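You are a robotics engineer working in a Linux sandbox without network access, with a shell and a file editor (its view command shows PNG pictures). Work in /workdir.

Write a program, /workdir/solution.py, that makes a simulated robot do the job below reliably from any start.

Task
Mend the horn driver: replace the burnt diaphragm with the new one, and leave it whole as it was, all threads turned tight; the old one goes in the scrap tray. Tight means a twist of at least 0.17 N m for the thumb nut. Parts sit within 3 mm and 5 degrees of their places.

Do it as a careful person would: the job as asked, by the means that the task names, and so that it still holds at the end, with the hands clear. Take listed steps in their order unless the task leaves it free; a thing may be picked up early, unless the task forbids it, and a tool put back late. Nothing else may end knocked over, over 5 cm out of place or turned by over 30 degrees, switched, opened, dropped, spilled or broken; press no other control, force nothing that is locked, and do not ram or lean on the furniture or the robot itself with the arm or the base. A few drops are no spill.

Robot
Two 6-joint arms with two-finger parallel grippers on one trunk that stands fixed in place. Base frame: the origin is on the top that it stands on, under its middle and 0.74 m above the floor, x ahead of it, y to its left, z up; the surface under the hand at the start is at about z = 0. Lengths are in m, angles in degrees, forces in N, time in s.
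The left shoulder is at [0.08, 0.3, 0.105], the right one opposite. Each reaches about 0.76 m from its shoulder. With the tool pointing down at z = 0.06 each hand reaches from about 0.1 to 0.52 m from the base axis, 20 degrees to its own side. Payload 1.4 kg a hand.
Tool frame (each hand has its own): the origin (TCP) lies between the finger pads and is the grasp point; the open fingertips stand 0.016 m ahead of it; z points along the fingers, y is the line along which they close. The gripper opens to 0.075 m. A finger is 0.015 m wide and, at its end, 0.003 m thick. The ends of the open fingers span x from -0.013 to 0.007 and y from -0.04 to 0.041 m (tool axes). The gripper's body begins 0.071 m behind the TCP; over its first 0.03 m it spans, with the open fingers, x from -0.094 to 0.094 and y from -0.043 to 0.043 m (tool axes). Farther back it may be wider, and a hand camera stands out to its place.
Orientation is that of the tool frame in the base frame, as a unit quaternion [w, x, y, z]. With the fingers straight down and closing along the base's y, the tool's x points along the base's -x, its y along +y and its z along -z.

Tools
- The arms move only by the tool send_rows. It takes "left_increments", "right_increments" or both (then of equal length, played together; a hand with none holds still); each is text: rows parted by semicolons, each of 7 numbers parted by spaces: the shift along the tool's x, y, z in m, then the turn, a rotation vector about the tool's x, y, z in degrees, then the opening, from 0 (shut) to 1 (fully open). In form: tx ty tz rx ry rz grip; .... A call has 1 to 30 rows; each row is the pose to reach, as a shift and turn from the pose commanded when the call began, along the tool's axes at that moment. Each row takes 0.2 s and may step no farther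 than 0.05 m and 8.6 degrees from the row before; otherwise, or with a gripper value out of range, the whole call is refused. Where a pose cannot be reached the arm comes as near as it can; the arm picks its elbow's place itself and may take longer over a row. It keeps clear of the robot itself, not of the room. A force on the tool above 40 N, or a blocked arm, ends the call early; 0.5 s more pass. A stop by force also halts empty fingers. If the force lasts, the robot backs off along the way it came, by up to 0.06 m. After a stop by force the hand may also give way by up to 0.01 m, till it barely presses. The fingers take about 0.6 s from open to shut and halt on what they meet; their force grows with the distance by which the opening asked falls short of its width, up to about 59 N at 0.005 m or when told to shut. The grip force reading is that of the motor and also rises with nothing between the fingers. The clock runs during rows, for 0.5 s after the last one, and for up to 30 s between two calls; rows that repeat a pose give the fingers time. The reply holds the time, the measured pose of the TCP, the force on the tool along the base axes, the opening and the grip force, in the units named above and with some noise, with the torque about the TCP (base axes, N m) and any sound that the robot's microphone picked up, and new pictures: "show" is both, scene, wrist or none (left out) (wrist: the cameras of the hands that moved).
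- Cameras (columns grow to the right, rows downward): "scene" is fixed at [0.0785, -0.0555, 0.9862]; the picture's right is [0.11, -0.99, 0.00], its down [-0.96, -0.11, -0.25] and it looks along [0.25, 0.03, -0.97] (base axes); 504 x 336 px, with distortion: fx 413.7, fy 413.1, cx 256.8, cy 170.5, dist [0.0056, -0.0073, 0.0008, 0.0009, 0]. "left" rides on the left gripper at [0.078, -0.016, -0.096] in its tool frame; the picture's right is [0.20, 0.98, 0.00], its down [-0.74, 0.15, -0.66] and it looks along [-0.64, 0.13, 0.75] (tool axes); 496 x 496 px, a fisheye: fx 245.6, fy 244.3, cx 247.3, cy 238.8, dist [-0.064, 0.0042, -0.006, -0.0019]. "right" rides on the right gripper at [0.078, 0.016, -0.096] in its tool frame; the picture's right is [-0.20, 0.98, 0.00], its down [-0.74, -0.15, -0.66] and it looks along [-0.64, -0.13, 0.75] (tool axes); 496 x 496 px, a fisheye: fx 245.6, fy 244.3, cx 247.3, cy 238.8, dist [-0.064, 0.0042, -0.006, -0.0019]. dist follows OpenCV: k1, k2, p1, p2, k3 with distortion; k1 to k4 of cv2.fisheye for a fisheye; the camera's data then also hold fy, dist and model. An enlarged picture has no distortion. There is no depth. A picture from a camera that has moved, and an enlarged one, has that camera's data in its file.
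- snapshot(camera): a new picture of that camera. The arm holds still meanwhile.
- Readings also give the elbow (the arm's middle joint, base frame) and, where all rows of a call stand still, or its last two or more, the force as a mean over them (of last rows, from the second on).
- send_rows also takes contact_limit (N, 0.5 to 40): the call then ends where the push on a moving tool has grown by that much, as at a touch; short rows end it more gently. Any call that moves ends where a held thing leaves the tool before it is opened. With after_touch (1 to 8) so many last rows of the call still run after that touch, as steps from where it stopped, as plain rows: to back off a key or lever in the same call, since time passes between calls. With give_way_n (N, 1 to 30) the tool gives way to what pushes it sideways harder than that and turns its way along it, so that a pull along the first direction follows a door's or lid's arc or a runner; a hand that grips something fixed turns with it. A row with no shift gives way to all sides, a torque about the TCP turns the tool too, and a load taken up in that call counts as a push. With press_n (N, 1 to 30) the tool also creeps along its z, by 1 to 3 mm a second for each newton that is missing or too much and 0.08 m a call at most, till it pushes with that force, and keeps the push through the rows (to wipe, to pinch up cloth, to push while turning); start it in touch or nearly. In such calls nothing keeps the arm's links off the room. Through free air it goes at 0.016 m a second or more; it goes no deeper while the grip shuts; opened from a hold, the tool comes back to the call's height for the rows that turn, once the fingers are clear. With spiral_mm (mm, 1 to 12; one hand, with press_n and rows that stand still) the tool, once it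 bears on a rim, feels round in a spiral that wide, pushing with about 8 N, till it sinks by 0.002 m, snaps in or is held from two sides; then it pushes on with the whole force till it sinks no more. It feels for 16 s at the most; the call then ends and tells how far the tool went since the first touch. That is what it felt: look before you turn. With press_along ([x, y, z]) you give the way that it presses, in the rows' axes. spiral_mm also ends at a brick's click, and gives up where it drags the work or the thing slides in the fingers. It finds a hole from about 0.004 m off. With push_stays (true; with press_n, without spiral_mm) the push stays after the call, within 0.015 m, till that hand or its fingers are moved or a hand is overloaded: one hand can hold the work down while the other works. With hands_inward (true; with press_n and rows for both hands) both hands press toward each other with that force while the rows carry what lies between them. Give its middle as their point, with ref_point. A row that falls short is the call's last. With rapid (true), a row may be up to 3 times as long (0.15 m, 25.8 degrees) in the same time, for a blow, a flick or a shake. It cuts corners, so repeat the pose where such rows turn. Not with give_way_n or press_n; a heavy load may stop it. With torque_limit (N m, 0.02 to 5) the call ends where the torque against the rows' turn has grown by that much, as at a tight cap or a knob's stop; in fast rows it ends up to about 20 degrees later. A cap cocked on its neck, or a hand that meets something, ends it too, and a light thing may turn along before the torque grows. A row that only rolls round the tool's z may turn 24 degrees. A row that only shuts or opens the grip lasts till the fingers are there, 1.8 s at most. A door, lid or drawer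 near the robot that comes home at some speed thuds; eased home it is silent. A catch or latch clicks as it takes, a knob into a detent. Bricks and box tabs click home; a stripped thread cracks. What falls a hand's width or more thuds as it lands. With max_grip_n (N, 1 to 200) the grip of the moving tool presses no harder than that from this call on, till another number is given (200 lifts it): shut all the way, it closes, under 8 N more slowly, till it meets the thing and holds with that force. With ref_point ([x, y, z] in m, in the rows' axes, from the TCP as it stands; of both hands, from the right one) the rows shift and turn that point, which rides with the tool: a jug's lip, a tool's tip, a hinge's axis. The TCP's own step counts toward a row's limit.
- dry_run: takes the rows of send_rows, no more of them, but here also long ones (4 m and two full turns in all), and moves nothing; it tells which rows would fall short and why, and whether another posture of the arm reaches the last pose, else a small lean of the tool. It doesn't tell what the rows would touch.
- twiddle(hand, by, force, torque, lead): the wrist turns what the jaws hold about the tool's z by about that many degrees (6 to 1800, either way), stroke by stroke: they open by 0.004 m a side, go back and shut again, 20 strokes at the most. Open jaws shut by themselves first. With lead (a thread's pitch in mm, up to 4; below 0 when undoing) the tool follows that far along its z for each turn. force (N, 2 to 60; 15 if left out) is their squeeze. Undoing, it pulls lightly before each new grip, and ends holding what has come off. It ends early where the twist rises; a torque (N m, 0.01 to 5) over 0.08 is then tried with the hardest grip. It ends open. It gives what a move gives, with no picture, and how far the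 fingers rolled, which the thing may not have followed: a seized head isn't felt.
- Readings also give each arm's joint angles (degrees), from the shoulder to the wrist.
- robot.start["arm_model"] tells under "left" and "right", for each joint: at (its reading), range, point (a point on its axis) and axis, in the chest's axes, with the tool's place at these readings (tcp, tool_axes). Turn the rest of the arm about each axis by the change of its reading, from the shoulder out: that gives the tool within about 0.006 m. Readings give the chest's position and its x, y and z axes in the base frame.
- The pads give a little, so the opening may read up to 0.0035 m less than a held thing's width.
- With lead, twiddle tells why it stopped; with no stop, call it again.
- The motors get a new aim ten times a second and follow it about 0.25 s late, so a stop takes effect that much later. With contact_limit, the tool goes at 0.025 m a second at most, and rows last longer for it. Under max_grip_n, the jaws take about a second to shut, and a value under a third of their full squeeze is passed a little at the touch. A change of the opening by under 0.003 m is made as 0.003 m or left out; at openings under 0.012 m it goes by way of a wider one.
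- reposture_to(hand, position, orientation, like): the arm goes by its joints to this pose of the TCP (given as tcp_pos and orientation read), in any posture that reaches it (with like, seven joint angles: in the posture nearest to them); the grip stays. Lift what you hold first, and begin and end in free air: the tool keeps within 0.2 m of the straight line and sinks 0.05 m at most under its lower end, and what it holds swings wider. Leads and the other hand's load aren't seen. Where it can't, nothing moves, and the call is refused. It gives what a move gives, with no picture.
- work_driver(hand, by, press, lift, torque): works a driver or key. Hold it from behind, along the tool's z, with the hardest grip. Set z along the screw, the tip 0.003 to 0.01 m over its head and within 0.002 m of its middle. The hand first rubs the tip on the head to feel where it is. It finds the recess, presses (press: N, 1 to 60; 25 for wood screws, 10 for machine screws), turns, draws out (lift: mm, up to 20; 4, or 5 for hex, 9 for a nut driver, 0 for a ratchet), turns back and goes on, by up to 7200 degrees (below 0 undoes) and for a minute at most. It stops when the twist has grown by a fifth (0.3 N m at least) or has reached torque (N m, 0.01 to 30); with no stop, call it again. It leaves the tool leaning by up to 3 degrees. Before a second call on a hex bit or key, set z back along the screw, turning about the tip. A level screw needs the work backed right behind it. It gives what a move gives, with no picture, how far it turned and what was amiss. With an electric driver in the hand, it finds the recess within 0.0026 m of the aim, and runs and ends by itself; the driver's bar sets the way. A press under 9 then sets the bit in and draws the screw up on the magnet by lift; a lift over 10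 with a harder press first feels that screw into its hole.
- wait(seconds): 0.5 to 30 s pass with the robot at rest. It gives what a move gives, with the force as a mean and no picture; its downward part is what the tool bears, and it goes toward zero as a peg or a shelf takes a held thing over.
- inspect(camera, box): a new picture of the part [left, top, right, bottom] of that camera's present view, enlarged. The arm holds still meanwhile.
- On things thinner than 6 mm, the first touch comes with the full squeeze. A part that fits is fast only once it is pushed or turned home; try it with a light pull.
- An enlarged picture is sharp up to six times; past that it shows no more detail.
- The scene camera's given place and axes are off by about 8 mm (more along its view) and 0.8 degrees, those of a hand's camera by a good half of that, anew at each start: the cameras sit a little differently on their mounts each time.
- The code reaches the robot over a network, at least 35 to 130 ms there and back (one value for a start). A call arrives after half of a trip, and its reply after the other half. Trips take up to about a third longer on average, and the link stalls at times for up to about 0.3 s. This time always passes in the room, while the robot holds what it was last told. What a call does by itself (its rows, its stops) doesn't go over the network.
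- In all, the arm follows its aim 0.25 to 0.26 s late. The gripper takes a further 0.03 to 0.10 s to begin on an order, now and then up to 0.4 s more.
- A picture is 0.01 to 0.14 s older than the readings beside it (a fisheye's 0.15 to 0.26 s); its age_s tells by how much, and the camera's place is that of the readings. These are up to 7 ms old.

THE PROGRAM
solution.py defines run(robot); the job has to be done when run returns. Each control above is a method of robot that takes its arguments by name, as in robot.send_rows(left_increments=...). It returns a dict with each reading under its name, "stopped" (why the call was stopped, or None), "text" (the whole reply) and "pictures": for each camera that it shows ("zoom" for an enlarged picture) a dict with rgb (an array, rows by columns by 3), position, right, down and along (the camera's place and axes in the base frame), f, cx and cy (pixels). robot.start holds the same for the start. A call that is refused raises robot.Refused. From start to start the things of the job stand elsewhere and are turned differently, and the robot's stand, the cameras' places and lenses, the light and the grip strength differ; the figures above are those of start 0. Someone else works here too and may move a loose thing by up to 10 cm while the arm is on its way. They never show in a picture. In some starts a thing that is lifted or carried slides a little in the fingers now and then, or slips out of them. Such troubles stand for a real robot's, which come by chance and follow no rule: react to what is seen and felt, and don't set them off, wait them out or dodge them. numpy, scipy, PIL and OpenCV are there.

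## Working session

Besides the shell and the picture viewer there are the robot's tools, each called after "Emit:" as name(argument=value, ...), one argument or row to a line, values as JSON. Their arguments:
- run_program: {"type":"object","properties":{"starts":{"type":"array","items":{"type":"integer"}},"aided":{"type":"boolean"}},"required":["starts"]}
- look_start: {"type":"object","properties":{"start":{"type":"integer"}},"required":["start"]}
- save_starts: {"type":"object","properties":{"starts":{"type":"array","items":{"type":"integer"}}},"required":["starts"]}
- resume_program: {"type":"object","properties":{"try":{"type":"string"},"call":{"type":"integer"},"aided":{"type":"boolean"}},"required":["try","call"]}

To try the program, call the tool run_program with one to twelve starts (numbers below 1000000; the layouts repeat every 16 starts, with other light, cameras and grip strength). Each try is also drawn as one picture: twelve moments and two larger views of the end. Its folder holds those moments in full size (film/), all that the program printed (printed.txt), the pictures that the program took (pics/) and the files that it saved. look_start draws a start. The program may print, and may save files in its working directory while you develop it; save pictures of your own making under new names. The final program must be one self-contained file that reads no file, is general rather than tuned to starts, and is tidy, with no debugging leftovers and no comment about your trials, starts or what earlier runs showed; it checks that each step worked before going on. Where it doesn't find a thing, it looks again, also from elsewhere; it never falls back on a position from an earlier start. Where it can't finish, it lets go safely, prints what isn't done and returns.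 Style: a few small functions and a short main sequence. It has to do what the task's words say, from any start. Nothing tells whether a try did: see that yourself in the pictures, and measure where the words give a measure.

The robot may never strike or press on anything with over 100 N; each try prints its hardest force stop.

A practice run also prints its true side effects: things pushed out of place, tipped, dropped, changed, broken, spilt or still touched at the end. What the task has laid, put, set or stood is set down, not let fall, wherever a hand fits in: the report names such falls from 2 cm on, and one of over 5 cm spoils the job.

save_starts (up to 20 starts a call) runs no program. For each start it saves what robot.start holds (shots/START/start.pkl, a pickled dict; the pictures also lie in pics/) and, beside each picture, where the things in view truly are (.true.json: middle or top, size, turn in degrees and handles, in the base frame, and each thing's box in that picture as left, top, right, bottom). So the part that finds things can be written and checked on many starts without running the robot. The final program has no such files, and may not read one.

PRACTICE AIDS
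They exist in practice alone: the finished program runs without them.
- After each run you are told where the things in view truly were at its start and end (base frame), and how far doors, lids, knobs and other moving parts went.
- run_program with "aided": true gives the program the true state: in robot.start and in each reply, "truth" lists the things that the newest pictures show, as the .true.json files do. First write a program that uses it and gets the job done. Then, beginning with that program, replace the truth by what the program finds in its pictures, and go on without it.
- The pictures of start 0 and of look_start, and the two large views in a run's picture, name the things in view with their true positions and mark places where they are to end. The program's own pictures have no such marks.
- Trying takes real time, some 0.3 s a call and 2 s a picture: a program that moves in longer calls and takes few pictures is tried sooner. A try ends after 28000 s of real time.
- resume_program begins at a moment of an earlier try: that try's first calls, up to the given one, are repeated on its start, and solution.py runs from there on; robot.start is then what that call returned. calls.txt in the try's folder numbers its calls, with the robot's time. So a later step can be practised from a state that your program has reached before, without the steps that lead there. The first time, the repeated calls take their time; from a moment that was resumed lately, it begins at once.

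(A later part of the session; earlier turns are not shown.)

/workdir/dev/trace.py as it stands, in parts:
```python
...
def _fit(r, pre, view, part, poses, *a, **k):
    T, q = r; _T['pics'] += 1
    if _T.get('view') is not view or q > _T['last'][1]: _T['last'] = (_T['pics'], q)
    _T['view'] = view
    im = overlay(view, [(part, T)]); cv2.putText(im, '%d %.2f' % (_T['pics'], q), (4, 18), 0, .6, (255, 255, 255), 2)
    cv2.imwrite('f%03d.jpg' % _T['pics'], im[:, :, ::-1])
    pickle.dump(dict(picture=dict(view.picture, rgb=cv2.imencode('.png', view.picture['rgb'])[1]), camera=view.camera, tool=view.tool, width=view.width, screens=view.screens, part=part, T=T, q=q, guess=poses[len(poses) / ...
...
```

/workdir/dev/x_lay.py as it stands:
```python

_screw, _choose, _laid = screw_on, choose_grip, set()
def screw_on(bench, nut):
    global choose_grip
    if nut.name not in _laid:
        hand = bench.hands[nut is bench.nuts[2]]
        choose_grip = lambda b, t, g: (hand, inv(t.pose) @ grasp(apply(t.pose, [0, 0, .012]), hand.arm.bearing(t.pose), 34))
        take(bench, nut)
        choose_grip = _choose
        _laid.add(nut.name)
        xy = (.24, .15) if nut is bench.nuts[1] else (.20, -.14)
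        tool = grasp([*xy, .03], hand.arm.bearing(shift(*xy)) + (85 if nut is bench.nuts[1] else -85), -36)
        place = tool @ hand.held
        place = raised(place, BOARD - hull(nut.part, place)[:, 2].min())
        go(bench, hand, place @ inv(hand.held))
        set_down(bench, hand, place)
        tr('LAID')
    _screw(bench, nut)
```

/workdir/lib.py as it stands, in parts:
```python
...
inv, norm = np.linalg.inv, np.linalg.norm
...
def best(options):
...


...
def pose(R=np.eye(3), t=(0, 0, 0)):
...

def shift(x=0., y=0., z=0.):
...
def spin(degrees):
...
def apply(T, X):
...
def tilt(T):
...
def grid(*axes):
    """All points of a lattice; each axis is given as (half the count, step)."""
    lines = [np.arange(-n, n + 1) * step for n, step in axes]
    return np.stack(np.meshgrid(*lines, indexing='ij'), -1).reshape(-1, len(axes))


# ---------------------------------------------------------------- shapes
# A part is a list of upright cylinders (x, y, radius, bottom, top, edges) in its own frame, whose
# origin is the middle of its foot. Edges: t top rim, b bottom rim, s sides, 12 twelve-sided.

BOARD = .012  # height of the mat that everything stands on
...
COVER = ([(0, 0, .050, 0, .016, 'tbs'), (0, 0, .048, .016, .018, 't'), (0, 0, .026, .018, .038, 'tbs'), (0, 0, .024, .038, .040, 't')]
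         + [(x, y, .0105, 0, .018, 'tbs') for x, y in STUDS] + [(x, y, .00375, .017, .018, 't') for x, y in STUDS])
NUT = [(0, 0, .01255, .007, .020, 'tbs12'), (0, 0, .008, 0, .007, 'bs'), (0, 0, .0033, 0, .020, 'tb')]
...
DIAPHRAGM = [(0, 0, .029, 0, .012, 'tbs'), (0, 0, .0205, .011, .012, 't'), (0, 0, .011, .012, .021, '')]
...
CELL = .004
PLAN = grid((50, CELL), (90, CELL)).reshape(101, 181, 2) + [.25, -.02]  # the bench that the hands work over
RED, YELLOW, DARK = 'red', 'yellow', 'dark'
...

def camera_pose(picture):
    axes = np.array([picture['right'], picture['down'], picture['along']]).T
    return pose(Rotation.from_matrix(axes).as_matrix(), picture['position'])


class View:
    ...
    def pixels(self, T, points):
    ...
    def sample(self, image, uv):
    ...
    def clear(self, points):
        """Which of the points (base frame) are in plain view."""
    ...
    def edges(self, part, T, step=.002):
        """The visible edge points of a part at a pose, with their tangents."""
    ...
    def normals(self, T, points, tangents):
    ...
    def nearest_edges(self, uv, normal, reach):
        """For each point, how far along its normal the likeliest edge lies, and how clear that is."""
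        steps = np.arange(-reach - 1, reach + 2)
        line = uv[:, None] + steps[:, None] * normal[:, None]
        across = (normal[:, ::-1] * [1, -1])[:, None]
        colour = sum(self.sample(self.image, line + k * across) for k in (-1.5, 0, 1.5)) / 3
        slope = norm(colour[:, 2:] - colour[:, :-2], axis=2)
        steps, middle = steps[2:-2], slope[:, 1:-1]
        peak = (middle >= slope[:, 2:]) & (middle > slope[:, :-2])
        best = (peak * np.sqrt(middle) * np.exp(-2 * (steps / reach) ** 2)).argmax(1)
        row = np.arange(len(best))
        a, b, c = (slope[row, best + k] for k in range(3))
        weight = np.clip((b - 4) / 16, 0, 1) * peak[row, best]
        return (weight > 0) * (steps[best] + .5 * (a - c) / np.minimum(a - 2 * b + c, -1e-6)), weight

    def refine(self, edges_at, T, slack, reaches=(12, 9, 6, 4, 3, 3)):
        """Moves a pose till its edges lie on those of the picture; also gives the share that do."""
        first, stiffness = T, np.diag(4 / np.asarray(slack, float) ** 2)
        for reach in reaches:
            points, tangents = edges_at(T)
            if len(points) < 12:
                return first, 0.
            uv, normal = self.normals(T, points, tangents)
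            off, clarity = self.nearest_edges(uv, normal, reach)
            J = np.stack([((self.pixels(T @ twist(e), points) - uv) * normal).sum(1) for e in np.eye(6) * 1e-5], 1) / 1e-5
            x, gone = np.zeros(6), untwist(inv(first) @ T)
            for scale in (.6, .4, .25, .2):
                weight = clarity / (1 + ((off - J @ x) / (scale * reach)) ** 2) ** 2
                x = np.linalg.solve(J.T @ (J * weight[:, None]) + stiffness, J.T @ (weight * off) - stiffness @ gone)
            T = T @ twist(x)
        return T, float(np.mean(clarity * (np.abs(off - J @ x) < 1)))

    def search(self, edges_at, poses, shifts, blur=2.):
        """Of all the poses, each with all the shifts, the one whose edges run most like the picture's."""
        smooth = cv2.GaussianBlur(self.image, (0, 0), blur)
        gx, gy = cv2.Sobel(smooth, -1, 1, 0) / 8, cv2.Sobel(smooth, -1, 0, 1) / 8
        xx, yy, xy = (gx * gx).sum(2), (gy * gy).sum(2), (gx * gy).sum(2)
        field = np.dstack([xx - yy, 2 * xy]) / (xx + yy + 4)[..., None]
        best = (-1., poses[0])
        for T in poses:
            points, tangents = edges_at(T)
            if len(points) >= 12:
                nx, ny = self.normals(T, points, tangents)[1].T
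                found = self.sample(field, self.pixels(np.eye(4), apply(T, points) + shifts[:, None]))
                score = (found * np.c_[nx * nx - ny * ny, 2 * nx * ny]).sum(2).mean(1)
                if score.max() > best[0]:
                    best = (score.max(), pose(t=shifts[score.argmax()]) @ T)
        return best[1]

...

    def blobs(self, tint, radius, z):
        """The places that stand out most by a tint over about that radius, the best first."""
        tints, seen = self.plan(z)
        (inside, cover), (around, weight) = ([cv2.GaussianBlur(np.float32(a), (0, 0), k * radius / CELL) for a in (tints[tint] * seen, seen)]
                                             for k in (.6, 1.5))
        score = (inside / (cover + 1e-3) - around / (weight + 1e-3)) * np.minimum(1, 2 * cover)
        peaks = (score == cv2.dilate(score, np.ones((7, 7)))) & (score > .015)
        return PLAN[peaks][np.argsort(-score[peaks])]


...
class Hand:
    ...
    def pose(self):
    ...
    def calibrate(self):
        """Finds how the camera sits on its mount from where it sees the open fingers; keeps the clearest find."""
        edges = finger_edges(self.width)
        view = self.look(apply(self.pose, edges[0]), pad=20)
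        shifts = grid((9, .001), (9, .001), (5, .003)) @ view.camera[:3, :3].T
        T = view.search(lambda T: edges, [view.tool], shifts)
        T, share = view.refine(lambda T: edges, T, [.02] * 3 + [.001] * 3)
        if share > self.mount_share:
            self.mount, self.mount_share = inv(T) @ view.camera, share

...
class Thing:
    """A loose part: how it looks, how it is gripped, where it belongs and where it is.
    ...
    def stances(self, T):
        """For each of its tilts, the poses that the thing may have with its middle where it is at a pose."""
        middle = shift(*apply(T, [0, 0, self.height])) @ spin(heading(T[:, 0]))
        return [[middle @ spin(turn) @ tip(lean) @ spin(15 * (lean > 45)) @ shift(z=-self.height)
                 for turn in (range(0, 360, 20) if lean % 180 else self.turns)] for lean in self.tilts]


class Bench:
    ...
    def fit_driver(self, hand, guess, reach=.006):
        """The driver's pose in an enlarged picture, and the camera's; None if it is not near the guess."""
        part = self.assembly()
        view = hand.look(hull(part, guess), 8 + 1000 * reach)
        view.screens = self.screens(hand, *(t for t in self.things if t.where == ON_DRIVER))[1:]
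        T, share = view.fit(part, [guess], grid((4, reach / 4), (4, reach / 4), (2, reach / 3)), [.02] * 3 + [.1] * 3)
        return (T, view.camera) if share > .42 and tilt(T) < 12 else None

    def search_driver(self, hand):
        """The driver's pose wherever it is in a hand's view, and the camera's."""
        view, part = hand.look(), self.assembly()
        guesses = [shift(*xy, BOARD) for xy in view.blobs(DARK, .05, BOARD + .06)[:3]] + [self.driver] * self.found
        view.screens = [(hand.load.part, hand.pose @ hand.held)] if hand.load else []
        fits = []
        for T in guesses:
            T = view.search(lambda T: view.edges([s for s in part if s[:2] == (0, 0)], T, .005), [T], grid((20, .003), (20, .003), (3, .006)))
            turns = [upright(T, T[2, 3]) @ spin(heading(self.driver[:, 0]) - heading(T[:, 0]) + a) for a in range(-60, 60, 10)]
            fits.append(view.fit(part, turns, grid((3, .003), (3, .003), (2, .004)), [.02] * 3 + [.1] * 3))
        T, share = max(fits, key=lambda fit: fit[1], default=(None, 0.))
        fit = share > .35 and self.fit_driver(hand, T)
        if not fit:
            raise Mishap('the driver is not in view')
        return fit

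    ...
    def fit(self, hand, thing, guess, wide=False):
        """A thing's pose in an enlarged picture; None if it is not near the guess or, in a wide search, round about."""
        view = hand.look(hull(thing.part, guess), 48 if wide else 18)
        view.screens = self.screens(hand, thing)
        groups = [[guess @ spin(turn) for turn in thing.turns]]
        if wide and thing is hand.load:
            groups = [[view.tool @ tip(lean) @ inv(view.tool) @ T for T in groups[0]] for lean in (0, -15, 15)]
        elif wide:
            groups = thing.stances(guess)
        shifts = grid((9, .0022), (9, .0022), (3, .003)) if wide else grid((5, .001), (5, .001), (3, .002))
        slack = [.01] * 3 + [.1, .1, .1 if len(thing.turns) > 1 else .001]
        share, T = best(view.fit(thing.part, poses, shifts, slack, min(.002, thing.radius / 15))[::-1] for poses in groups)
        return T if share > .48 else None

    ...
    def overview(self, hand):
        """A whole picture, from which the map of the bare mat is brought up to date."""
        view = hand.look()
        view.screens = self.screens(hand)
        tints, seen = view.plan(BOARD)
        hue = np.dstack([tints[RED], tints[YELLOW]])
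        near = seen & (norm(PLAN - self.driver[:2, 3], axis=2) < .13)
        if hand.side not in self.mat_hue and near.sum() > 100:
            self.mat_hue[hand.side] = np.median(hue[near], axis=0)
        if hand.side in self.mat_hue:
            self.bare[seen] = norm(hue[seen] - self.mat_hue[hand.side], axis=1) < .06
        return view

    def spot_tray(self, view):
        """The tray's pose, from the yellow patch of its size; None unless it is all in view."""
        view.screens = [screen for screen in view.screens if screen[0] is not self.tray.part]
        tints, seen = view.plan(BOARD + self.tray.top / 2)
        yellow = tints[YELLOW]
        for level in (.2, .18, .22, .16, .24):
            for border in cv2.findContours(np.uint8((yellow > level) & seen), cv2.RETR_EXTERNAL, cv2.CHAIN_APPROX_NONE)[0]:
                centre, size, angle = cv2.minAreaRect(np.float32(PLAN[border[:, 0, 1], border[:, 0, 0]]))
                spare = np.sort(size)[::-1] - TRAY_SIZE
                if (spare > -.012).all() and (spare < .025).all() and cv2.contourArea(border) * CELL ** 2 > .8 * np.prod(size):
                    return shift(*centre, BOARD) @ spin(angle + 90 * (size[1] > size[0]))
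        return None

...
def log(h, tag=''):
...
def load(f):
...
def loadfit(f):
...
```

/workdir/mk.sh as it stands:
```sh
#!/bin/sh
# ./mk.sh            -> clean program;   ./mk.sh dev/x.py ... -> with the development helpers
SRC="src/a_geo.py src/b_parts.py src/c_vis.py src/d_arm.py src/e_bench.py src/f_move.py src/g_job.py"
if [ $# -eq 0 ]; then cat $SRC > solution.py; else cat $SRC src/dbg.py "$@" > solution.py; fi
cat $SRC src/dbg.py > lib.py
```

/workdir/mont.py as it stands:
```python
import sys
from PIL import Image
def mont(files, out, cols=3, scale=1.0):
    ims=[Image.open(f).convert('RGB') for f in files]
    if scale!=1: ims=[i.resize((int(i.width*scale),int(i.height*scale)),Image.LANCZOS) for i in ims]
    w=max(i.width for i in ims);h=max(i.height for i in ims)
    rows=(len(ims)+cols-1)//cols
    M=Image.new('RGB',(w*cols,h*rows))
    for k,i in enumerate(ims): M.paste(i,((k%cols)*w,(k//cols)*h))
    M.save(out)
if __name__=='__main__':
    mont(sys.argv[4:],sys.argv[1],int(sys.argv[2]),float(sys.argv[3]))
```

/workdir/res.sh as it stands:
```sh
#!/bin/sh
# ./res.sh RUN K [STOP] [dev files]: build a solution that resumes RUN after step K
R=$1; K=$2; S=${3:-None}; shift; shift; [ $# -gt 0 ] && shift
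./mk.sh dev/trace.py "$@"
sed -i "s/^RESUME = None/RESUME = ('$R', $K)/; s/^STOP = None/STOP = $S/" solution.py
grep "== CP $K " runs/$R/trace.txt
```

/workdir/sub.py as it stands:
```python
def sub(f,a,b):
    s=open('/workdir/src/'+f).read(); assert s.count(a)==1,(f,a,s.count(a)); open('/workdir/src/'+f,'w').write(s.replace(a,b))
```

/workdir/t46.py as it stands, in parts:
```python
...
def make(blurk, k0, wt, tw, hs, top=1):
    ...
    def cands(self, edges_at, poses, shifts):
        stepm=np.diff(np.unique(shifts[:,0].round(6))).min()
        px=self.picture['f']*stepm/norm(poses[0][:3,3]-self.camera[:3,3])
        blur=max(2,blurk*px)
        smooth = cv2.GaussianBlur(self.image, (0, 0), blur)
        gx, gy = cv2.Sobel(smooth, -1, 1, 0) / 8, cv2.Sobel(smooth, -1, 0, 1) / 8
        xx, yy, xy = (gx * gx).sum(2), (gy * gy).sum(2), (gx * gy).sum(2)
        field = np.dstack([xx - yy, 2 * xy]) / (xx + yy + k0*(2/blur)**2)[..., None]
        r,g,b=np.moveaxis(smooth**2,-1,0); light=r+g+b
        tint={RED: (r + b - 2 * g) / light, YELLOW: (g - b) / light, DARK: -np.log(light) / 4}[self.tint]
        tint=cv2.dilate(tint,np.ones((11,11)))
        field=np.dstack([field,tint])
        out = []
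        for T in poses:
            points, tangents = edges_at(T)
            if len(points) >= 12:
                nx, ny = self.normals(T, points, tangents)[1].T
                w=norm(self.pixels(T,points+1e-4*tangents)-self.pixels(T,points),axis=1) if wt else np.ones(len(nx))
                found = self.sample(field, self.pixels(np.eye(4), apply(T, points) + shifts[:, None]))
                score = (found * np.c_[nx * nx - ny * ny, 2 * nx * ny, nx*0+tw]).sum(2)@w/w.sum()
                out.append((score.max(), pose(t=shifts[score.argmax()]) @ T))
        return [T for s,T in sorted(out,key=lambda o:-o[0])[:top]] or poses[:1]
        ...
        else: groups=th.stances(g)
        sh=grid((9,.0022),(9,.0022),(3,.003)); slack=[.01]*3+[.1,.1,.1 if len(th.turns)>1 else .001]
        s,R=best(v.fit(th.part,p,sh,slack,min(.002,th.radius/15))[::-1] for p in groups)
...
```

```bash
cd /workdir && python3 - <<'EOF'
s=open('t46.py').read()
s=s.replace("sh=grid((9,.0022),(9,.0022),(3,.003))","sh=((np.arange(3000)[:,None]*[.7548777,.5698403,.6180340]+.5)%1*2-1)*[.02,.02,.009]")
s=s.replace("stepm=np.diff(np.unique(shifts[:,0].round(6))).min()","stepm=.001")
open('t47.py','w').write(s)
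EOF
export OMP_NUM_THREADS=1; (timeout 560 python3 t47.py 0,30,0,0,10 0,30,0,3,10 0,100,0,3,10  0,30,0,3,15,3 > o1.txt &  timeout 560 python3 t47.py 0,30,0,0,10,3 0,30,0,3,10,3 0,30,0,0,15,8 0,100,0,1.5,10,3 > o2.txt; wait); cat o1.txt o2.txt
```

```text
0,30,0,0,10 6 / 60 98s
   027/f009 nut q0.63 s0.93 e3.3 a180
   028/f011 nut q0.89 s0.42 e2.3 a111
   028/f038 nut q0.85 s0.65 e5.1 a85
   028/f008 nut q0.76 s0.35 e10.3 a95
   028/f014 nut q0.83 s0.29 e21.1 a88
   028/f022 nut q0.89 s0.47 e2.7 a0
0,30,0,3,10 3 / 60 96s
   027/f009 nut q0.63 s0.93 e3.3 a180
   028/f002 nut q0.81 s0.29 e8.1 a5
   028/f008 nut q0.76 s0.53 e2.9 a0
0,100,0,3,10 4 / 60 97s
   027/f009 nut q0.63 s0.93 e3.3 a180
   028/f002 nut q0.81 s0.21 e13.6 a2
   028/f008 nut q0.76 s0.53 e2.9 a0
   028/f022 nut q0.89 s0.45 e5.4 a180
0,30,0,3,15,3 6 / 60 94s
   027/f009 nut q0.63 s0.94 e3.2 a180
   028/f011 nut q0.89 s0.50 e0.1 a39
   028/f008 nut q0.76 s0.58 e4.1 a5
   028/f013 nut q0.81 s0.21 e14.1 a95
   028/f014 nut q0.83 s0.29 e16.9 a90
   028/f022 nut q0.89 s0.25 e8.8 a90
0,30,0,0,10,3 5 / 60 107s
   027/f009 nut q0.63 s0.93 e3.3 a180
   028/f011 nut q0.89 s0.43 e6.2 a98
   028/f008 nut q0.76 s0.43 e10.0 a91
   028/f014 nut q0.83 s0.34 e3.4 a83
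   028/f022 nut q0.89 s0.47 e2.7 a0
0,30,0,3,10,3 1 / 60 108s
   027/f009 nut q0.63 s0.94 e3.2 a180
0,30,0,0,15,8 4 / 60 117s
   027/f009 nut q0.63 s0.94 e3.2 a180
   028/f008 nut q0.76 s0.44 e10.1 a91
   028/f013 nut q0.81 s0.56 e10.2 a1
   028/f022 nut q0.89 s0.31 e11.5 a5
0,100,0,1.5,10,3 2 / 60 112s
   027/f009 nut q0.63 s0.93 e3.3 a180
   028/f008 nut q0.76 s0.53 e2.9 a0
```

```bash
cd /workdir && cat > ed.py <<'EOF'
from sub import sub
sub('a_geo.py','''    return np.stack(np.meshgrid(*lines, indexing='ij'), -1).reshape(-1, len(axes))
''','''    return np.stack(np.meshgrid(*lines, indexing='ij'), -1).reshape(-1, len(axes))


def scatter(count, *reach):
    """Points spread evenly through a box, and densely from wherever it is seen."""
    return ((np.arange(count)[:, None] * [.7548777, .5698403, .6180340] + .5) % 1 * 2 - 1) * reach
''')
sub('c_vis.py','''def camera_pose(picture):''','''def tints(colours):
    """How red, how yellow and how dark the colours of a view are."""
    r, g, b = np.moveaxis(colours ** 2, -1, 0)
    light = r + g + b
    return {RED: (r + b - 2 * g) / light, YELLOW: (g - b) / light, DARK: -np.log(light) / 4}


def camera_pose(picture):''')
s=open('src/c_vis.py').read()
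a=s.index('    def search(self'); b=s.index('    def blobs(')
s=s[:a]+'''    def search(self, edges_at, poses, shifts, tint=None):
        """The poses, each with the shift at which its edges run most like the picture's and lie most on a tint; the best first."""
        smooth = cv2.GaussianBlur(self.image, (0, 0), 2)
        gx, gy = cv2.Sobel(smooth, -1, 1, 0) / 8, cv2.Sobel(smooth, -1, 0, 1) / 8
        xx, yy, xy = (gx * gx).sum(2), (gy * gy).sum(2), (gx * gy).sum(2)
        field = np.dstack([xx - yy, 2 * xy]) / (xx + yy + (30 if tint else 4))[..., None]
        field = np.dstack([field, 3 * cv2.dilate(tints(smooth)[tint], np.ones((11, 11))) if tint else 0 * xx])
        ranks = []
        for T in poses:
            points, tangents = edges_at(T)
            if len(points) >= 12:
                nx, ny = self.normals(T, points, tangents)[1].T
                found = self.sample(field, self.pixels(np.eye(4), apply(T, points) + shifts[:, None]))
                score = (found * np.c_[nx * nx - ny * ny, 2 * nx * ny, np.ones_like(nx)]).sum(2).mean(1)
                ranks.append((score.max(), pose(t=shifts[score.argmax()]) @ T))
        return [T for _, T in sorted(ranks, key=lambda rank: -rank[0])] or poses

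    def fit(self, part, poses, shifts, slack, step=.002, tint=None):
        """The pose of a part that is near one of the poses, after the share of its edges that are seen there."""
        likely = self.search(lambda T: self.edges(part, T, 2 * step), poses, shifts, tint)[:3]
        return best(self.refine(lambda T: self.edges(part, T, step), T, slack) for T in likely)

    def plan(self, z):
        """The tints of the bench, as seen from above and at a height, and where it is in plain view."""
        points = np.dstack([PLAN, np.full(PLAN.shape[:2], z)])
        seen = self.clear(points.reshape(-1, 3)).reshape(PLAN.shape[:2]) & (norm(PLAN - self.camera[:2, 3], axis=2) < .33)
        return tints(self.sample(self.image, self.pixels(np.eye(4), points))), seen

'''+s[b:]
s=s.replace('''        """Moves a pose till its edges lie on those of the picture; also gives the share that do."""''','''        """Moves a pose till its edges lie on those of the picture; gives the share that do, and the pose."""''')
s=s.replace("return first, 0.","return 0., first").replace("return T, float(np.mean(clarity * (np.abs(off - J @ x) < 1)))","return float(np.mean(clarity * (np.abs(off - J @ x) < 1))), T")
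s=s.replace('''        tints, seen = self.plan(z)
        (inside, cover), (around, weight) = ([cv2.GaussianBlur(np.float32(a), (0, 0), k * radius / CELL) for a in (tints[tint] * seen, seen)]''','''        plan, seen = self.plan(z)
        (inside, cover), (around, weight) = ([cv2.GaussianBlur(np.float32(a), (0, 0), k * radius / CELL) for a in (plan[tint] * seen, seen)]''')
s=s.replace('''        best = (peak * np.sqrt(middle) * np.exp(-2 * (steps / reach) ** 2)).argmax(1)
        row = np.arange(len(best))
        a, b, c = (slope[row, best + k] for k in range(3))
        weight = np.clip((b - 4) / 16, 0, 1) * peak[row, best]
        return (weight > 0) * (steps[best] +''','''        pick = (peak * np.sqrt(middle) * np.exp(-2 * (steps / reach) ** 2)).argmax(1)
        row = np.arange(len(pick))
        a, b, c = (slope[row, pick + k] for k in range(3))
        weight = np.clip((b - 4) / 16, 0, 1) * peak[row, pick]
        return (weight > 0) * (steps[pick] +''')
open('src/c_vis.py','w').write(s)
sub('d_arm.py','''shifts)
        T, share = view.refine(''','''shifts)[0]
        share, T = view.refine(''')
sub('e_bench.py','range(0, 360, 20) if lean','range(0, 360, 10 if lean > 45 else 20) if lean')
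sub('e_bench.py','T, share = view.fit(part, [guess]','share, T = view.fit(part, [guess]')
sub('e_bench.py','(20, .003), (3, .006)))','(20, .003), (3, .006)))[0]')
sub('e_bench.py','T, share = max(fits, key=lambda fit: fit[1], default=(None, 0.))','share, T = best(fits + [(0., None)])')
sub('e_bench.py','''        shifts = grid((9, .0022), (9, .0022), (3, .003)) if wide else grid((5, .001), (5, .001), (3, .002))''','''        shifts = scatter(3000, .02, .02, .009) if wide else scatter(1000, .008, .008, .006)''')
sub('e_bench.py','min(.002, thing.radius / 15))[::-1] for poses','min(.002, thing.radius / 15), tint) for poses')
sub('e_bench.py','''        share, T = best(view.fit(thing.part''','''        tint = thing.tint if thing in self.nuts else None
        share, T = best(view.fit(thing.part''')
sub('e_bench.py','''        tints, seen = view.plan(BOARD)
        hue = np.dstack([tints[RED], tints[YELLOW]])''','''        plan, seen = view.plan(BOARD)
        hue = np.dstack([plan[RED], plan[YELLOW]])''')
sub('e_bench.py','''        tints, seen = view.plan(BOARD + self.tray.top / 2)
        yellow = tints[YELLOW]
''','''        plan, seen = view.plan(BOARD + self.tray.top / 2)
''')
sub('e_bench.py','np.uint8((yellow > level) & seen)','np.uint8((plan[YELLOW] > level) & seen)')
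EOF
python3 ed.py && sed -i 's/    T, q = r; _T/    q, T = r; _T/' dev/trace.py && ./mk.sh && cat > t48.py <<'EOF'
from lib import *
import sys, time
S=pickle.load(open('wide_set.pkl','rb'))
TH={'nut':Thing('n',NUT,YELLOW,.024,.012,None,0,0,range(-15,15,5),(0,58,90,180)),
    'cover':Thing('c',COVER,DARK,.052,.027,turns=range(-56,60,8)),'ring':Thing('r',DIAPHRAGM,RED,.058,.009,tilts=(0,20))}
wide,alltint=eval(sys.argv[1]); rng=np.random.default_rng(1); bad=[]; t0=time.time(); E=[]
for f,kind,T,q in S:
    v=loadfit(f); th=TH[kind]; r=.012 if wide else .005
    g=shift(*rng.uniform(-r,r,2),rng.uniform(-.003,.003))@T@spin(rng.uniform(0,120))
    if 10<tilt(T)<85 or not wide: groups=[[g@spin(a) for a in th.turns]]
    else: groups=th.stances(g)
    sh=scatter(3000,.02,.02,.009) if wide else scatter(1000,.008,.008,.006); slack=[.01]*3+[.1,.1,.1 if len(th.turns)>1 else .001]
    s,R=best(v.fit(th.part,p,sh,slack,min(.002,th.radius/15),th.tint if alltint or kind=='nut' else None) for p in groups)
    e=norm(apply(R,[0,0,th.height])-apply(T,[0,0,th.height]))*1000; a=np.degrees(np.arccos(np.clip(R[:3,2]@T[:3,2],-1,1))); E.append((e,a,s-q))
    if e>1.5 or a>4 or s<.48: bad.append('%s %s q%.2f s%.2f e%.1f a%.0f'%(f[5:8]+f[-9:-4],kind,q,s,e,a))
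print(sys.argv[1],len(bad),'/',len(S),'%.0fs'%(time.time()-t0),np.median(E,0)); print('   '+'\n   '.join(bad),flush=True)
EOF
export OMP_NUM_THREADS=1; (timeout 560 python3 t48.py 1,1 > o1.txt &  (python3 t48.py 0,0; python3 t48.py 0,1) > o2.txt; wait); cat o1.txt o2.txt
```

```text
1,1 3 / 173 341s [0.38 0.06 0.07]
   023/f035 nut q0.62 s0.21 e6.0 a56
   027/f009 nut q0.63 s0.93 e3.2 a180
   028/f008 nut q0.76 s0.54 e2.8 a0
0,0 0 / 173 40s [0.38 0.06 0.07]
   
0,1 0 / 173 40s [0.38 0.06 0.07]
   
```

```bash
cd /workdir && python3 - <<'EOF'
from sub import sub
sub('e_bench.py','''        tint = thing.tint if thing in self.nuts else None
''','')
sub('e_bench.py','thing.radius / 15), tint)','thing.radius / 15), thing.tint)')
EOF
grep -n "f9 \|f1[0-3] \|f[5-8] " runs/027_start0/trace.txt | cut -c1-150; python3 mont.py v/a.png 4 1 runs/027_start0/f009.jpg runs/027_start0/f012.jpg runs/023_start0/f035.jpg
```

```text
9: 783 1080   fit thumb nut 3 lost f6 0.92 d[-1.0 1.0 -1.2] [325.0 -131.0 10.8] t0.5 y-6.1
13: 788 1088   fit thumb nut 3 on the bench f10 0.79 d[-2.6 2.8 0.4] [322.4 -128.2 11.2] t0.8 y-5.8
16: 795 1094   fit thumb nut 3 in the hand f11 0.88 d[0.3 0.2 0.9] [322.1 -127.9 28.3] t1.2 y-9.1
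18: 799 1099   sight r f12 0.55 [-0.8 1.3 0.6] [-0.37  0.28  0.29]
19: 800 1099   fit thumb nut 3 in the hand f13 0.85 d[-0.1 -0.1 0.1] [262.6 -59.3 113.3] t0.7 y7.8
```

View /workdir/v/a.png

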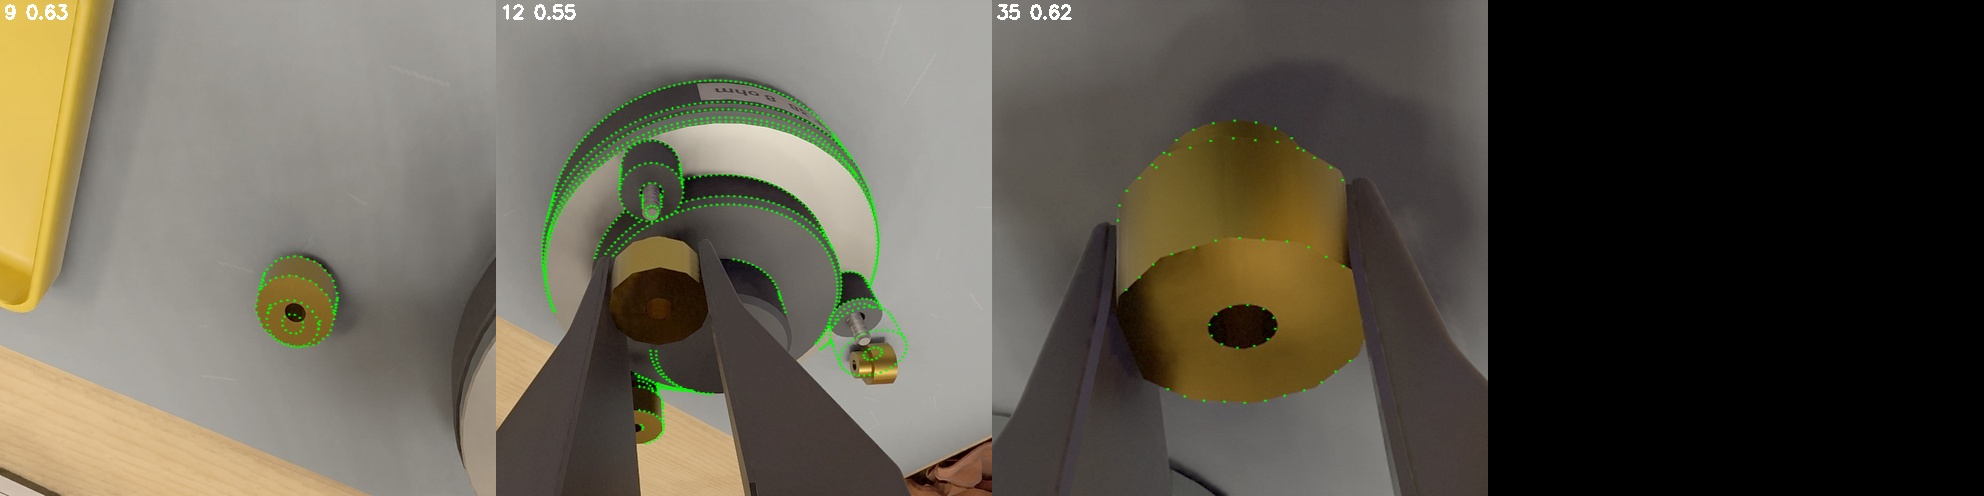

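```bash
cd /workdir && ./res.sh 023_start0 9 None dev/x_lay.py
```

```text
 583  818 == CP 9 call 583
```

Emit:
resume_program(
  try="023_start0",
  call=581,
)

```text
start 0: the program ran to its end; ended at 1189 s after 198 calls; force stops 0; side effects: hd nut2 is still touched; picture: runs/029_start0/film.png
truly, at the start (base frame, m): horn driver magnet middle [0.3, 0.004, 0.05], turned -85.0 degrees; new diaphragm middle [0.147, 0.128, 0.023], turned 25.0 degrees; back cover middle [0.309, 0.005, 0.078], turned -85.0 degrees; thumb nut middle [0.358, 0.009, 0.086], turned -85.0 degrees; thumb nut middle [0.267, 0.052, 0.086], turned -85.0 degrees; thumb nut middle [0.276, -0.048, 0.086], turned -85.0 degrees; scrap top [0.33, -0.245, 0.016], turned -90.0 degrees; orange band t-shirt middle [0.394, 0.395, 0.039], its own corners (two of the hem, then the upper outer ends) [[0.396, 0.325, 0.001], [0.362, 0.404, 0.002], [0.491, 0.406, 0.001], [0.324, 0.337, 0.001]], the middle of its top edge [0.452, 0.468, 0.009], 17% lying open; scrap tray middle [0.33, -0.245, 0.025], turned -90.0 degrees; yellow patch lead middle [0.391, -0.395, 0.003]; yellow patch plug middle [0.257, -0.381, 0.007], turned -101.0 degrees; green patch lead middle [0.391, -0.46, 0.003]; yellow patch plug middle [0.257, -0.409, 0.007], turned -167.0 degrees; green patch plug middle [0.257, -0.446, 0.007], turned -127.0 degrees; green patch plug middle [0.257, -0.474, 0.007], turned -100.0 degrees; horn driver leaflet middle [0.599, -0.14, 0.133], turned -101.0 degrees
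truly, at the end (base frame, m): horn driver magnet middle [0.3, 0.004, 0.05], turned -85.0 degrees; back cover middle [0.308, 0.004, 0.078], turned -85.0 degrees; thumb nut middle [0.358, 0.009, 0.086], turned -121.0 degrees; thumb nut middle [0.267, 0.051, 0.086], turned -26.0 degrees; thumb nut middle [0.299, -0.287, 0.152], turned -119.0 degrees; burnt diaphragm middle [0.327, -0.248, 0.027], turned -127.0 degrees; scrap top [0.328, -0.247, 0.016], turned -89.0 degrees; scrap tray middle [0.328, -0.247, 0.025], turned -89.0 degrees; yellow patch plug middle [0.257, -0.381, 0.007], turned -101.0 degrees; orange band t-shirt middle [0.394, 0.395, 0.039], its own corners (two of the hem, then the upper outer ends) [[0.396, 0.325, 0.001], [0.362, 0.404, 0.002], [0.491, 0.406, 0.001], [0.324, 0.337, 0.001]], the middle of its top edge [0.451, 0.468, 0.009], 17% lying open; yellow patch plug middle [0.257, -0.409, 0.007], turned -167.0 degrees; yellow patch lead middle [0.391, -0.395, 0.003]; green patch plug middle [0.257, -0.446, 0.007], turned -127.0 degrees; green patch plug middle [0.257, -0.474, 0.007], turned -100.0 degrees; green patch lead middle [0.391, -0.46, 0.003]; red patch lead middle [0.05, 0.445, 0.003]
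the thumb nut 3 is not where it was; trying again
something is in the way of the thumb nut 3; trying again
there is no room for the thumb nut 3; trying again
there is no room for the thumb nut 3; trying again
there is no room for the thumb nut 3; trying again
there is no room for the thumb nut 3; giving up
Not done: tighten the thumb nut 3
there is no room for the thumb nut 3
```

```bash
cd /workdir && cut -c1-165 runs/029_start0/trace.txt
```

```text
 583  818 == STEP 10 screw_on thumb nut 2
 586  828   grip 42 l [214.4 109.2 127.4] F[-0.1 -0.5  1.2] Tz0.03 w42.4 
 589  831   fit thumb nut 2 on the bench f1 0.65 d[3.0 -0.3 1.4] [221.5 103.7 14.1] t0.5 y51.3
 589  831   note thumb nut 2 on the bench [221.5 103.7 14.1] t0.0 y51.3
 592  834   grip 18 l [217.9 107.9 32.7] F[ 0.3 -0.5  2.2] Tz-0.01 w23.1 
 596  838   fit thumb nut 2 in the hand f2 0.82 d[-1.0 0.5 0.4] [218.0 105.7 30.9] t0.2 y52.9
 596  838   held [6.5 -0.1 17.8] [-31.19   0.29] l [215.4 109.0 49.4] F[ 0.8 -0.5 -1.2] Tz0.01 w23.1 
 599  846  set_down [233.1 143.0 21.1] t69.0 y140.8
 602  848   fit thumb nut 2 in the hand f3 0.91 d[-0.1 0.3 -0.1] [231.8 142.7 50.8] t68.8 y140.7
 602  848   held [6.5 -0.0 17.8] [-31.19   0.22] l [242.8 153.8 61.5] F[0.4 0.4 0.4] Tz-0.04 w23.1 
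 609  855   lower -2.6 from [-0.5 0.2 8.8] to [0.3 -1.0 -2.6] l [244.5 153.2 29.1] F[1.  1.2 5.2] Tz-0.02 w22.5 
 611  857   grip 36 l [245.0 153.1 30.3] F[ 0.5 -0.2  0.3] Tz-0.05 w36.5 
 611  857   note thumb nut 2 on the bench [233.5 141.8 18.7] t69.4 y141.3
 614  859   fit thumb nut 2 on the bench f4 0.34 None
 615  859   fit thumb nut 2 on the bench f7 0.80 d[3.3 2.4 5.3] [236.8 144.2 23.9] t90.4 y136.2
 615  859   note thumb nut 2 on the bench [236.8 144.2 23.9] t90.4 y136.2
 615  859 LAID
 615  859  plan thumb nut 2 l turn 86 lean 54 [236.8 144.2 23.9] t90.4 y136.2
 618  866   grip 42 l [250.7 156.5 128.6] F[-0.3 -0.6  0.1] Tz0.03 w42.4 
 621  869   fit thumb nut 2 on the bench f9 0.75 d[-0.4 -0.4 -0.4] [236.4 143.8 23.5] t90.5 y-94.7
 621  869   note thumb nut 2 on the bench [236.4 143.8 23.5] t90.5 y-94.7
 627  875   grip 18 l [249.9 156.6 32.4] F[ 0.1  0.4 -0.7] Tz0.02 w22.3 
 631  878   fit thumb nut 2 in the hand f10 0.83 d[0.6 -0.2 0.4] [238.9 143.6 41.9] t89.8 y134.4
 631  878   held [10.1 -0.0 17.8] [-46.21   0.01] l [251.9 156.8 50.3] F[ 1.  -0.4 -0.9] Tz0.02 w22.3 
 635  887  set_down [166.0 40.0 14.4] t17.8 y-49.4
 638  890   fit thumb nut 2 in the hand f11 0.86 d[0.2 0.1 -0.1] [166.1 39.0 44.7] t18.1 y-41.4
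 638  890   held [10.0 0.1 17.8] [-46.23  -0.  ] l [165.1 41.0 65.0] F[-0.1  0.1  0.2] Tz0.03 w22.3 
 642  894   lower 2.3 from [-0.1 0.5 5.8] to [-0.4 0.4 2.3] l [165.7 42.9 37.0] F[-2.4  4.7 12.5] Tz0.01 w22.3 
 644  896   grip 36 l [165.6 42.5 37.8] F[ 0.2 -0.6 -0.4] Tz0.00 w36.3 
 644  896   note thumb nut 2 on the bench [165.6 40.5 16.7] t18.0 y-49.3
 647  898   fit thumb nut 2 on the bench f12 0.14 None
 648  898   fit thumb nut 2 on the bench f13 0.79 d[1.7 -0.5 -2.0] [167.3 40.0 14.7] t0.6 y-51.6
 648  898   note thumb nut 2 on the bench [167.3 40.0 14.7] t0.0 y-51.6
 648  898  plan thumb nut 2 l turn -25 lean 0 [167.3 40.0 14.7] t0.0 y-51.6
 651  906   grip 42 l [165.8 39.7 126.3] F[ 0.1  0.7 -0.6] Tz0.02 w42.2 
 654  909   fit thumb nut 2 on the bench f17 0.83 d[-1.8 0.3 -1.4] [165.4 40.2 13.3] t0.2 y-51.2
 654  909   note thumb nut 2 on the bench [165.4 40.2 13.3] t0.0 y-51.2
 660  915   grip 18 l [166.5 39.8 35.3] F[ 0.7 -1.   0.1] Tz0.01 w23.7 
 664  918   fit thumb nut 2 in the hand f18 0.90 d[1.1 -0.0 0.9] [166.5 40.7 32.1] t0.1 y-52.3
 664  918   held [0.5 -0.0 21.2] [0.2  0.28] l [166.4 40.1 53.2] F[ 0.1  0.3 -1.8] Tz-0.01 w23.7 
 668  923   sight l f19 0.59 [3.5 0.3 -0.0] [ 0.76 -0.32  0.3 ]
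 669  923   fit thumb nut 2 in the hand f20 0.80 d[-0.1 0.1 0.2] [259.3 38.8 113.2] t0.8 y-13.0
 669  923   held [0.6 -0.0 21.0] [0.16 0.27] l [259.7 38.5 134.2] F[-0.5  1.9 -1.5] Tz0.01 w23.7 
 673  927   sight l f21 0.63 [-0.3 -0.1 -0.1] [0.04 0.28 0.16]
 674  927   fit thumb nut 2 in the hand f22 0.74 d[-0.1 0.0 0.1] [255.4 39.4 91.6] t0.4 y-12.8
 674  927   held [0.7 -0.1 20.9] [0.15 0.26] l [256.0 38.7 112.5] F[ 0.6 -0.4 -0.8] Tz-0.04 w23.7 
 678  932   lower 6.7 from [-0.2 -0.1 15.6] to [0.9 0.9 6.7] l [257.1 39.6 103.6] F[ 3.2 -0.6  5.6] Tz-0.06 w23.7 
 680  943   stroke -90 3.7 [1.7 0.3 7.2] l [256.7 39.4 104.1] F[ 0.4 -0.6  0.1] Tz0.07 w23.7 
 682  955   stroke -90 3.2 [1.2 -0.1 7.2] l [256.1 39.0 104.1] F[ 0.8 -0.4  0.3] Tz0.05 w23.5 
 684  969   stroke -90 2.7 [1.3 -0.1 3.7] l [256.2 39.0 100.6] F[ 1.4 -0.8  1.2] Tz0.03 w23.5 
 686  981   stroke -90 2.2 [1.3 -0.3 4.9] l [256.3 38.8 101.7] F[1.9 0.1 0.2] Tz0.05 w23.1 
 688  993   stroke -90 1.7 [0.6 -0.7 4.3] l [255.6 38.5 101.2] F[ 1.9 -2.3  4.5] Tz0.04 w22.5 
 690 1007   stroke -90 1.2 [1.1 -0.2 4.0] l [256.1 39.0 100.9] F[ 1.5 -0.5  0.8] Tz0.04 w22.3 
 692 1021   stroke -90 0.7 [1.0 -0.5 2.3] l [255.9 38.7 99.2] F[ 1.2 -1.7 -0.1] Tz0.04 w22.5 
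 694 1035   stroke -90 0.2 [0.8 -0.7 2.4] l [255.7 38.6 99.3] F[ 2.  -0.6  1.8] Tz0.03 w22.5 
 696 1048   stroke -90 -0.3 [0.4 -0.6 2.3] l [255.5 38.6 99.2] F[ 1.4 -1.3  3.2] Tz0.03 w22.3 
 698 1062   stroke -90 -0.8 [0.9 -0.4 1.6] l [255.8 38.8 98.5] F[ 2.5 -3.1  3.2] Tz0.01 w22.5 
 700 1076   stroke -90 -1.3 [1.2 -0.3 0.7] l [256.2 38.9 97.6] F[ 1.3 -0.7  1. ] Tz0.02 w22.5 
 702 1089   STOP l [256.5 39.5 97.0] F[ 1.1 -0.5 -0.5] Tz-0.12 w22.5 stopped in row 28 (left hand): the torque grew by the amount asked; the commanded pose is now th
 702 1089   stroke -90 -1.8 [1.4 0.3 0.1] l [256.5 39.5 97.0] F[ 1.1 -0.5 -0.5] Tz-0.12 w22.5 stopped in row 28 (left hand): the torque grew by the amount asked; the
 706 1092   drag 0.04   wind True -80 -> -92 l [256.2 38.9 97.5] F[-0.3  1.   0.4] Tz0.43 w22.5 
 707 1093   grip 36 l [256.0 38.0 96.8] F[ 1.6 -1.5  0.6] Tz0.02 w36.3 
 711 1097   sight l f23 0.59 [-0.5 -1.1 -0.2] [-0.03 -0.07 -1.48]
 712 1097   fit thumb nut 2 on the driver f24 0.91 d[-0.4 -0.1 0.2] [255.4 39.3 76.2] t1.0 y3.7
 712 1097   note thumb nut 2 on the driver [255.8 39.4 76.2] t0.0 y3.7
 712 1097 == CP 10 call 712
 712 1097 == STEP 11 screw_on thumb nut 3
 716 1106   grip 42 r [239.7 -151.8 127.3] F[0.8 0.7 0.1] Tz0.00 w42.2 
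 719 1109   fit thumb nut 3 on the bench f25 0.04 None
 720 1109   fit thumb nut 3 on the bench f27 0.12 None
 720 1109  MISHAP the thumb nut 3 is not where it was
 726 1118  RECOVERED l [276.0 302.4 162.4] F[ 1.  -0.1  0.4] Tz0.00 w48.3  r [239.6 -151.6 55.3] F[-0.2 -0.5  0.9] Tz-0.02 w54.4 
 729 1124   grip 75 r [279.3 -100.5 159.9] F[-0.4 -1.2 -0.8] Tz0.01 w75.0 
 732 1125   fit thumb nut 3 lost f32 0.89 d[-13.9 -1.5 10.4] [312.1 -137.5 22.4] t90.4 y101.0
 732 1125   note thumb nut 3 on the bench [312.1 -137.5 22.4] t90.4 y101.0
 734 1131   grip 42 r [317.3 -136.4 128.2] F[0.5 0.5 1. ] Tz0.03 w42.0 
 737 1134   fit thumb nut 3 on the bench f34 0.76 d[0.1 2.5 0.4] [312.1 -135.0 22.8] t90.5 y-84.1
 737 1134   note thumb nut 3 on the bench [312.1 -135.0 22.8] t90.5 y-84.1
 740 1138   grip 18 r [319.2 -136.5 29.1] F[0.8 0.6 1.9] Tz0.01 w25.2 
 744 1141   fit thumb nut 3 in the hand f35 0.86 d[0.1 0.8 0.1] [310.8 -136.1 39.4] t90.8 y101.7
 744 1141   held [7.4 5.2 2.6] [-43.6  -22.19] r [317.6 -137.9 45.6] F[ 0.4 -0.3 -0.6] Tz-0.01 w25.2 
 746 1147  set_down [201.8 -134.9 35.6] t150.3 y120.3
 749 1150   fit thumb nut 3 in the hand f36 0.83 d[-0.1 -0.0 -0.1] [200.7 -134.5 65.8] t150.4 y120.5
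 749 1150   held [7.3 5.2 2.7] [-43.57 -22.24] r [203.7 -143.1 63.6] F[-0.9 -0.2  0.2] Tz0.03 w25.2 
 755 1155   lower 13.1 from [-0.0 1.5 12.8] to [0.3 1.5 13.1] r [205.0 -141.9 46.5] F[ 2.5  1.8 19.5] Tz0.28 w25.2 
 755 1155  MISHAP something is in the way of the thumb nut 3
 760 1161  RECOVERED l [275.6 301.8 163.4] F[ 0.2  0.6 -0.2] Tz-0.03 w60.5  r [205.4 -142.5 47.9] F[1.9 0.9 9.5] Tz0.15 w25.2 
 760 1161  MISHAP there is no room for the thumb nut 3
 765 1167  RECOVERED l [275.5 301.2 163.4] F[ 0.1 -0.5 -0.1] Tz-0.03 w72.5  r [206.2 -142.4 48.7] F[ 1.7  0.8 10.4] Tz0.10 w25.2 
 765 1167  MISHAP there is no room for the thumb nut 3
 770 1173  RECOVERED l [275.6 301.3 163.9] F[ 0.6  0.7 -0.2] Tz-0.01 w72.5  r [207.0 -142.2 48.7] F[ 2.1  0.6 11.2] Tz0.17 w25.2 
 770 1173  MISHAP there is no room for the thumb nut 3
 774 1178  RECOVERED l [275.5 301.8 164.3] F[-0.4  0.9 -0.7] Tz-0.04 w72.5  r [207.9 -142.2 49.4] F[-0.1  1.3  9.5] Tz0.12 w25.2 
 774 1178  MISHAP there is no room for the thumb nut 3
 778 1183  RECOVERED l [275.4 301.8 164.4] F[ 1.   0.5 -0.1] Tz0.02 w72.5  r [209.2 -141.6 49.6] F[ 2.5  1.5 12.1] Tz0.17 w25.2 
 779 1184  MISHAP there is no room for the thumb nut 3
```

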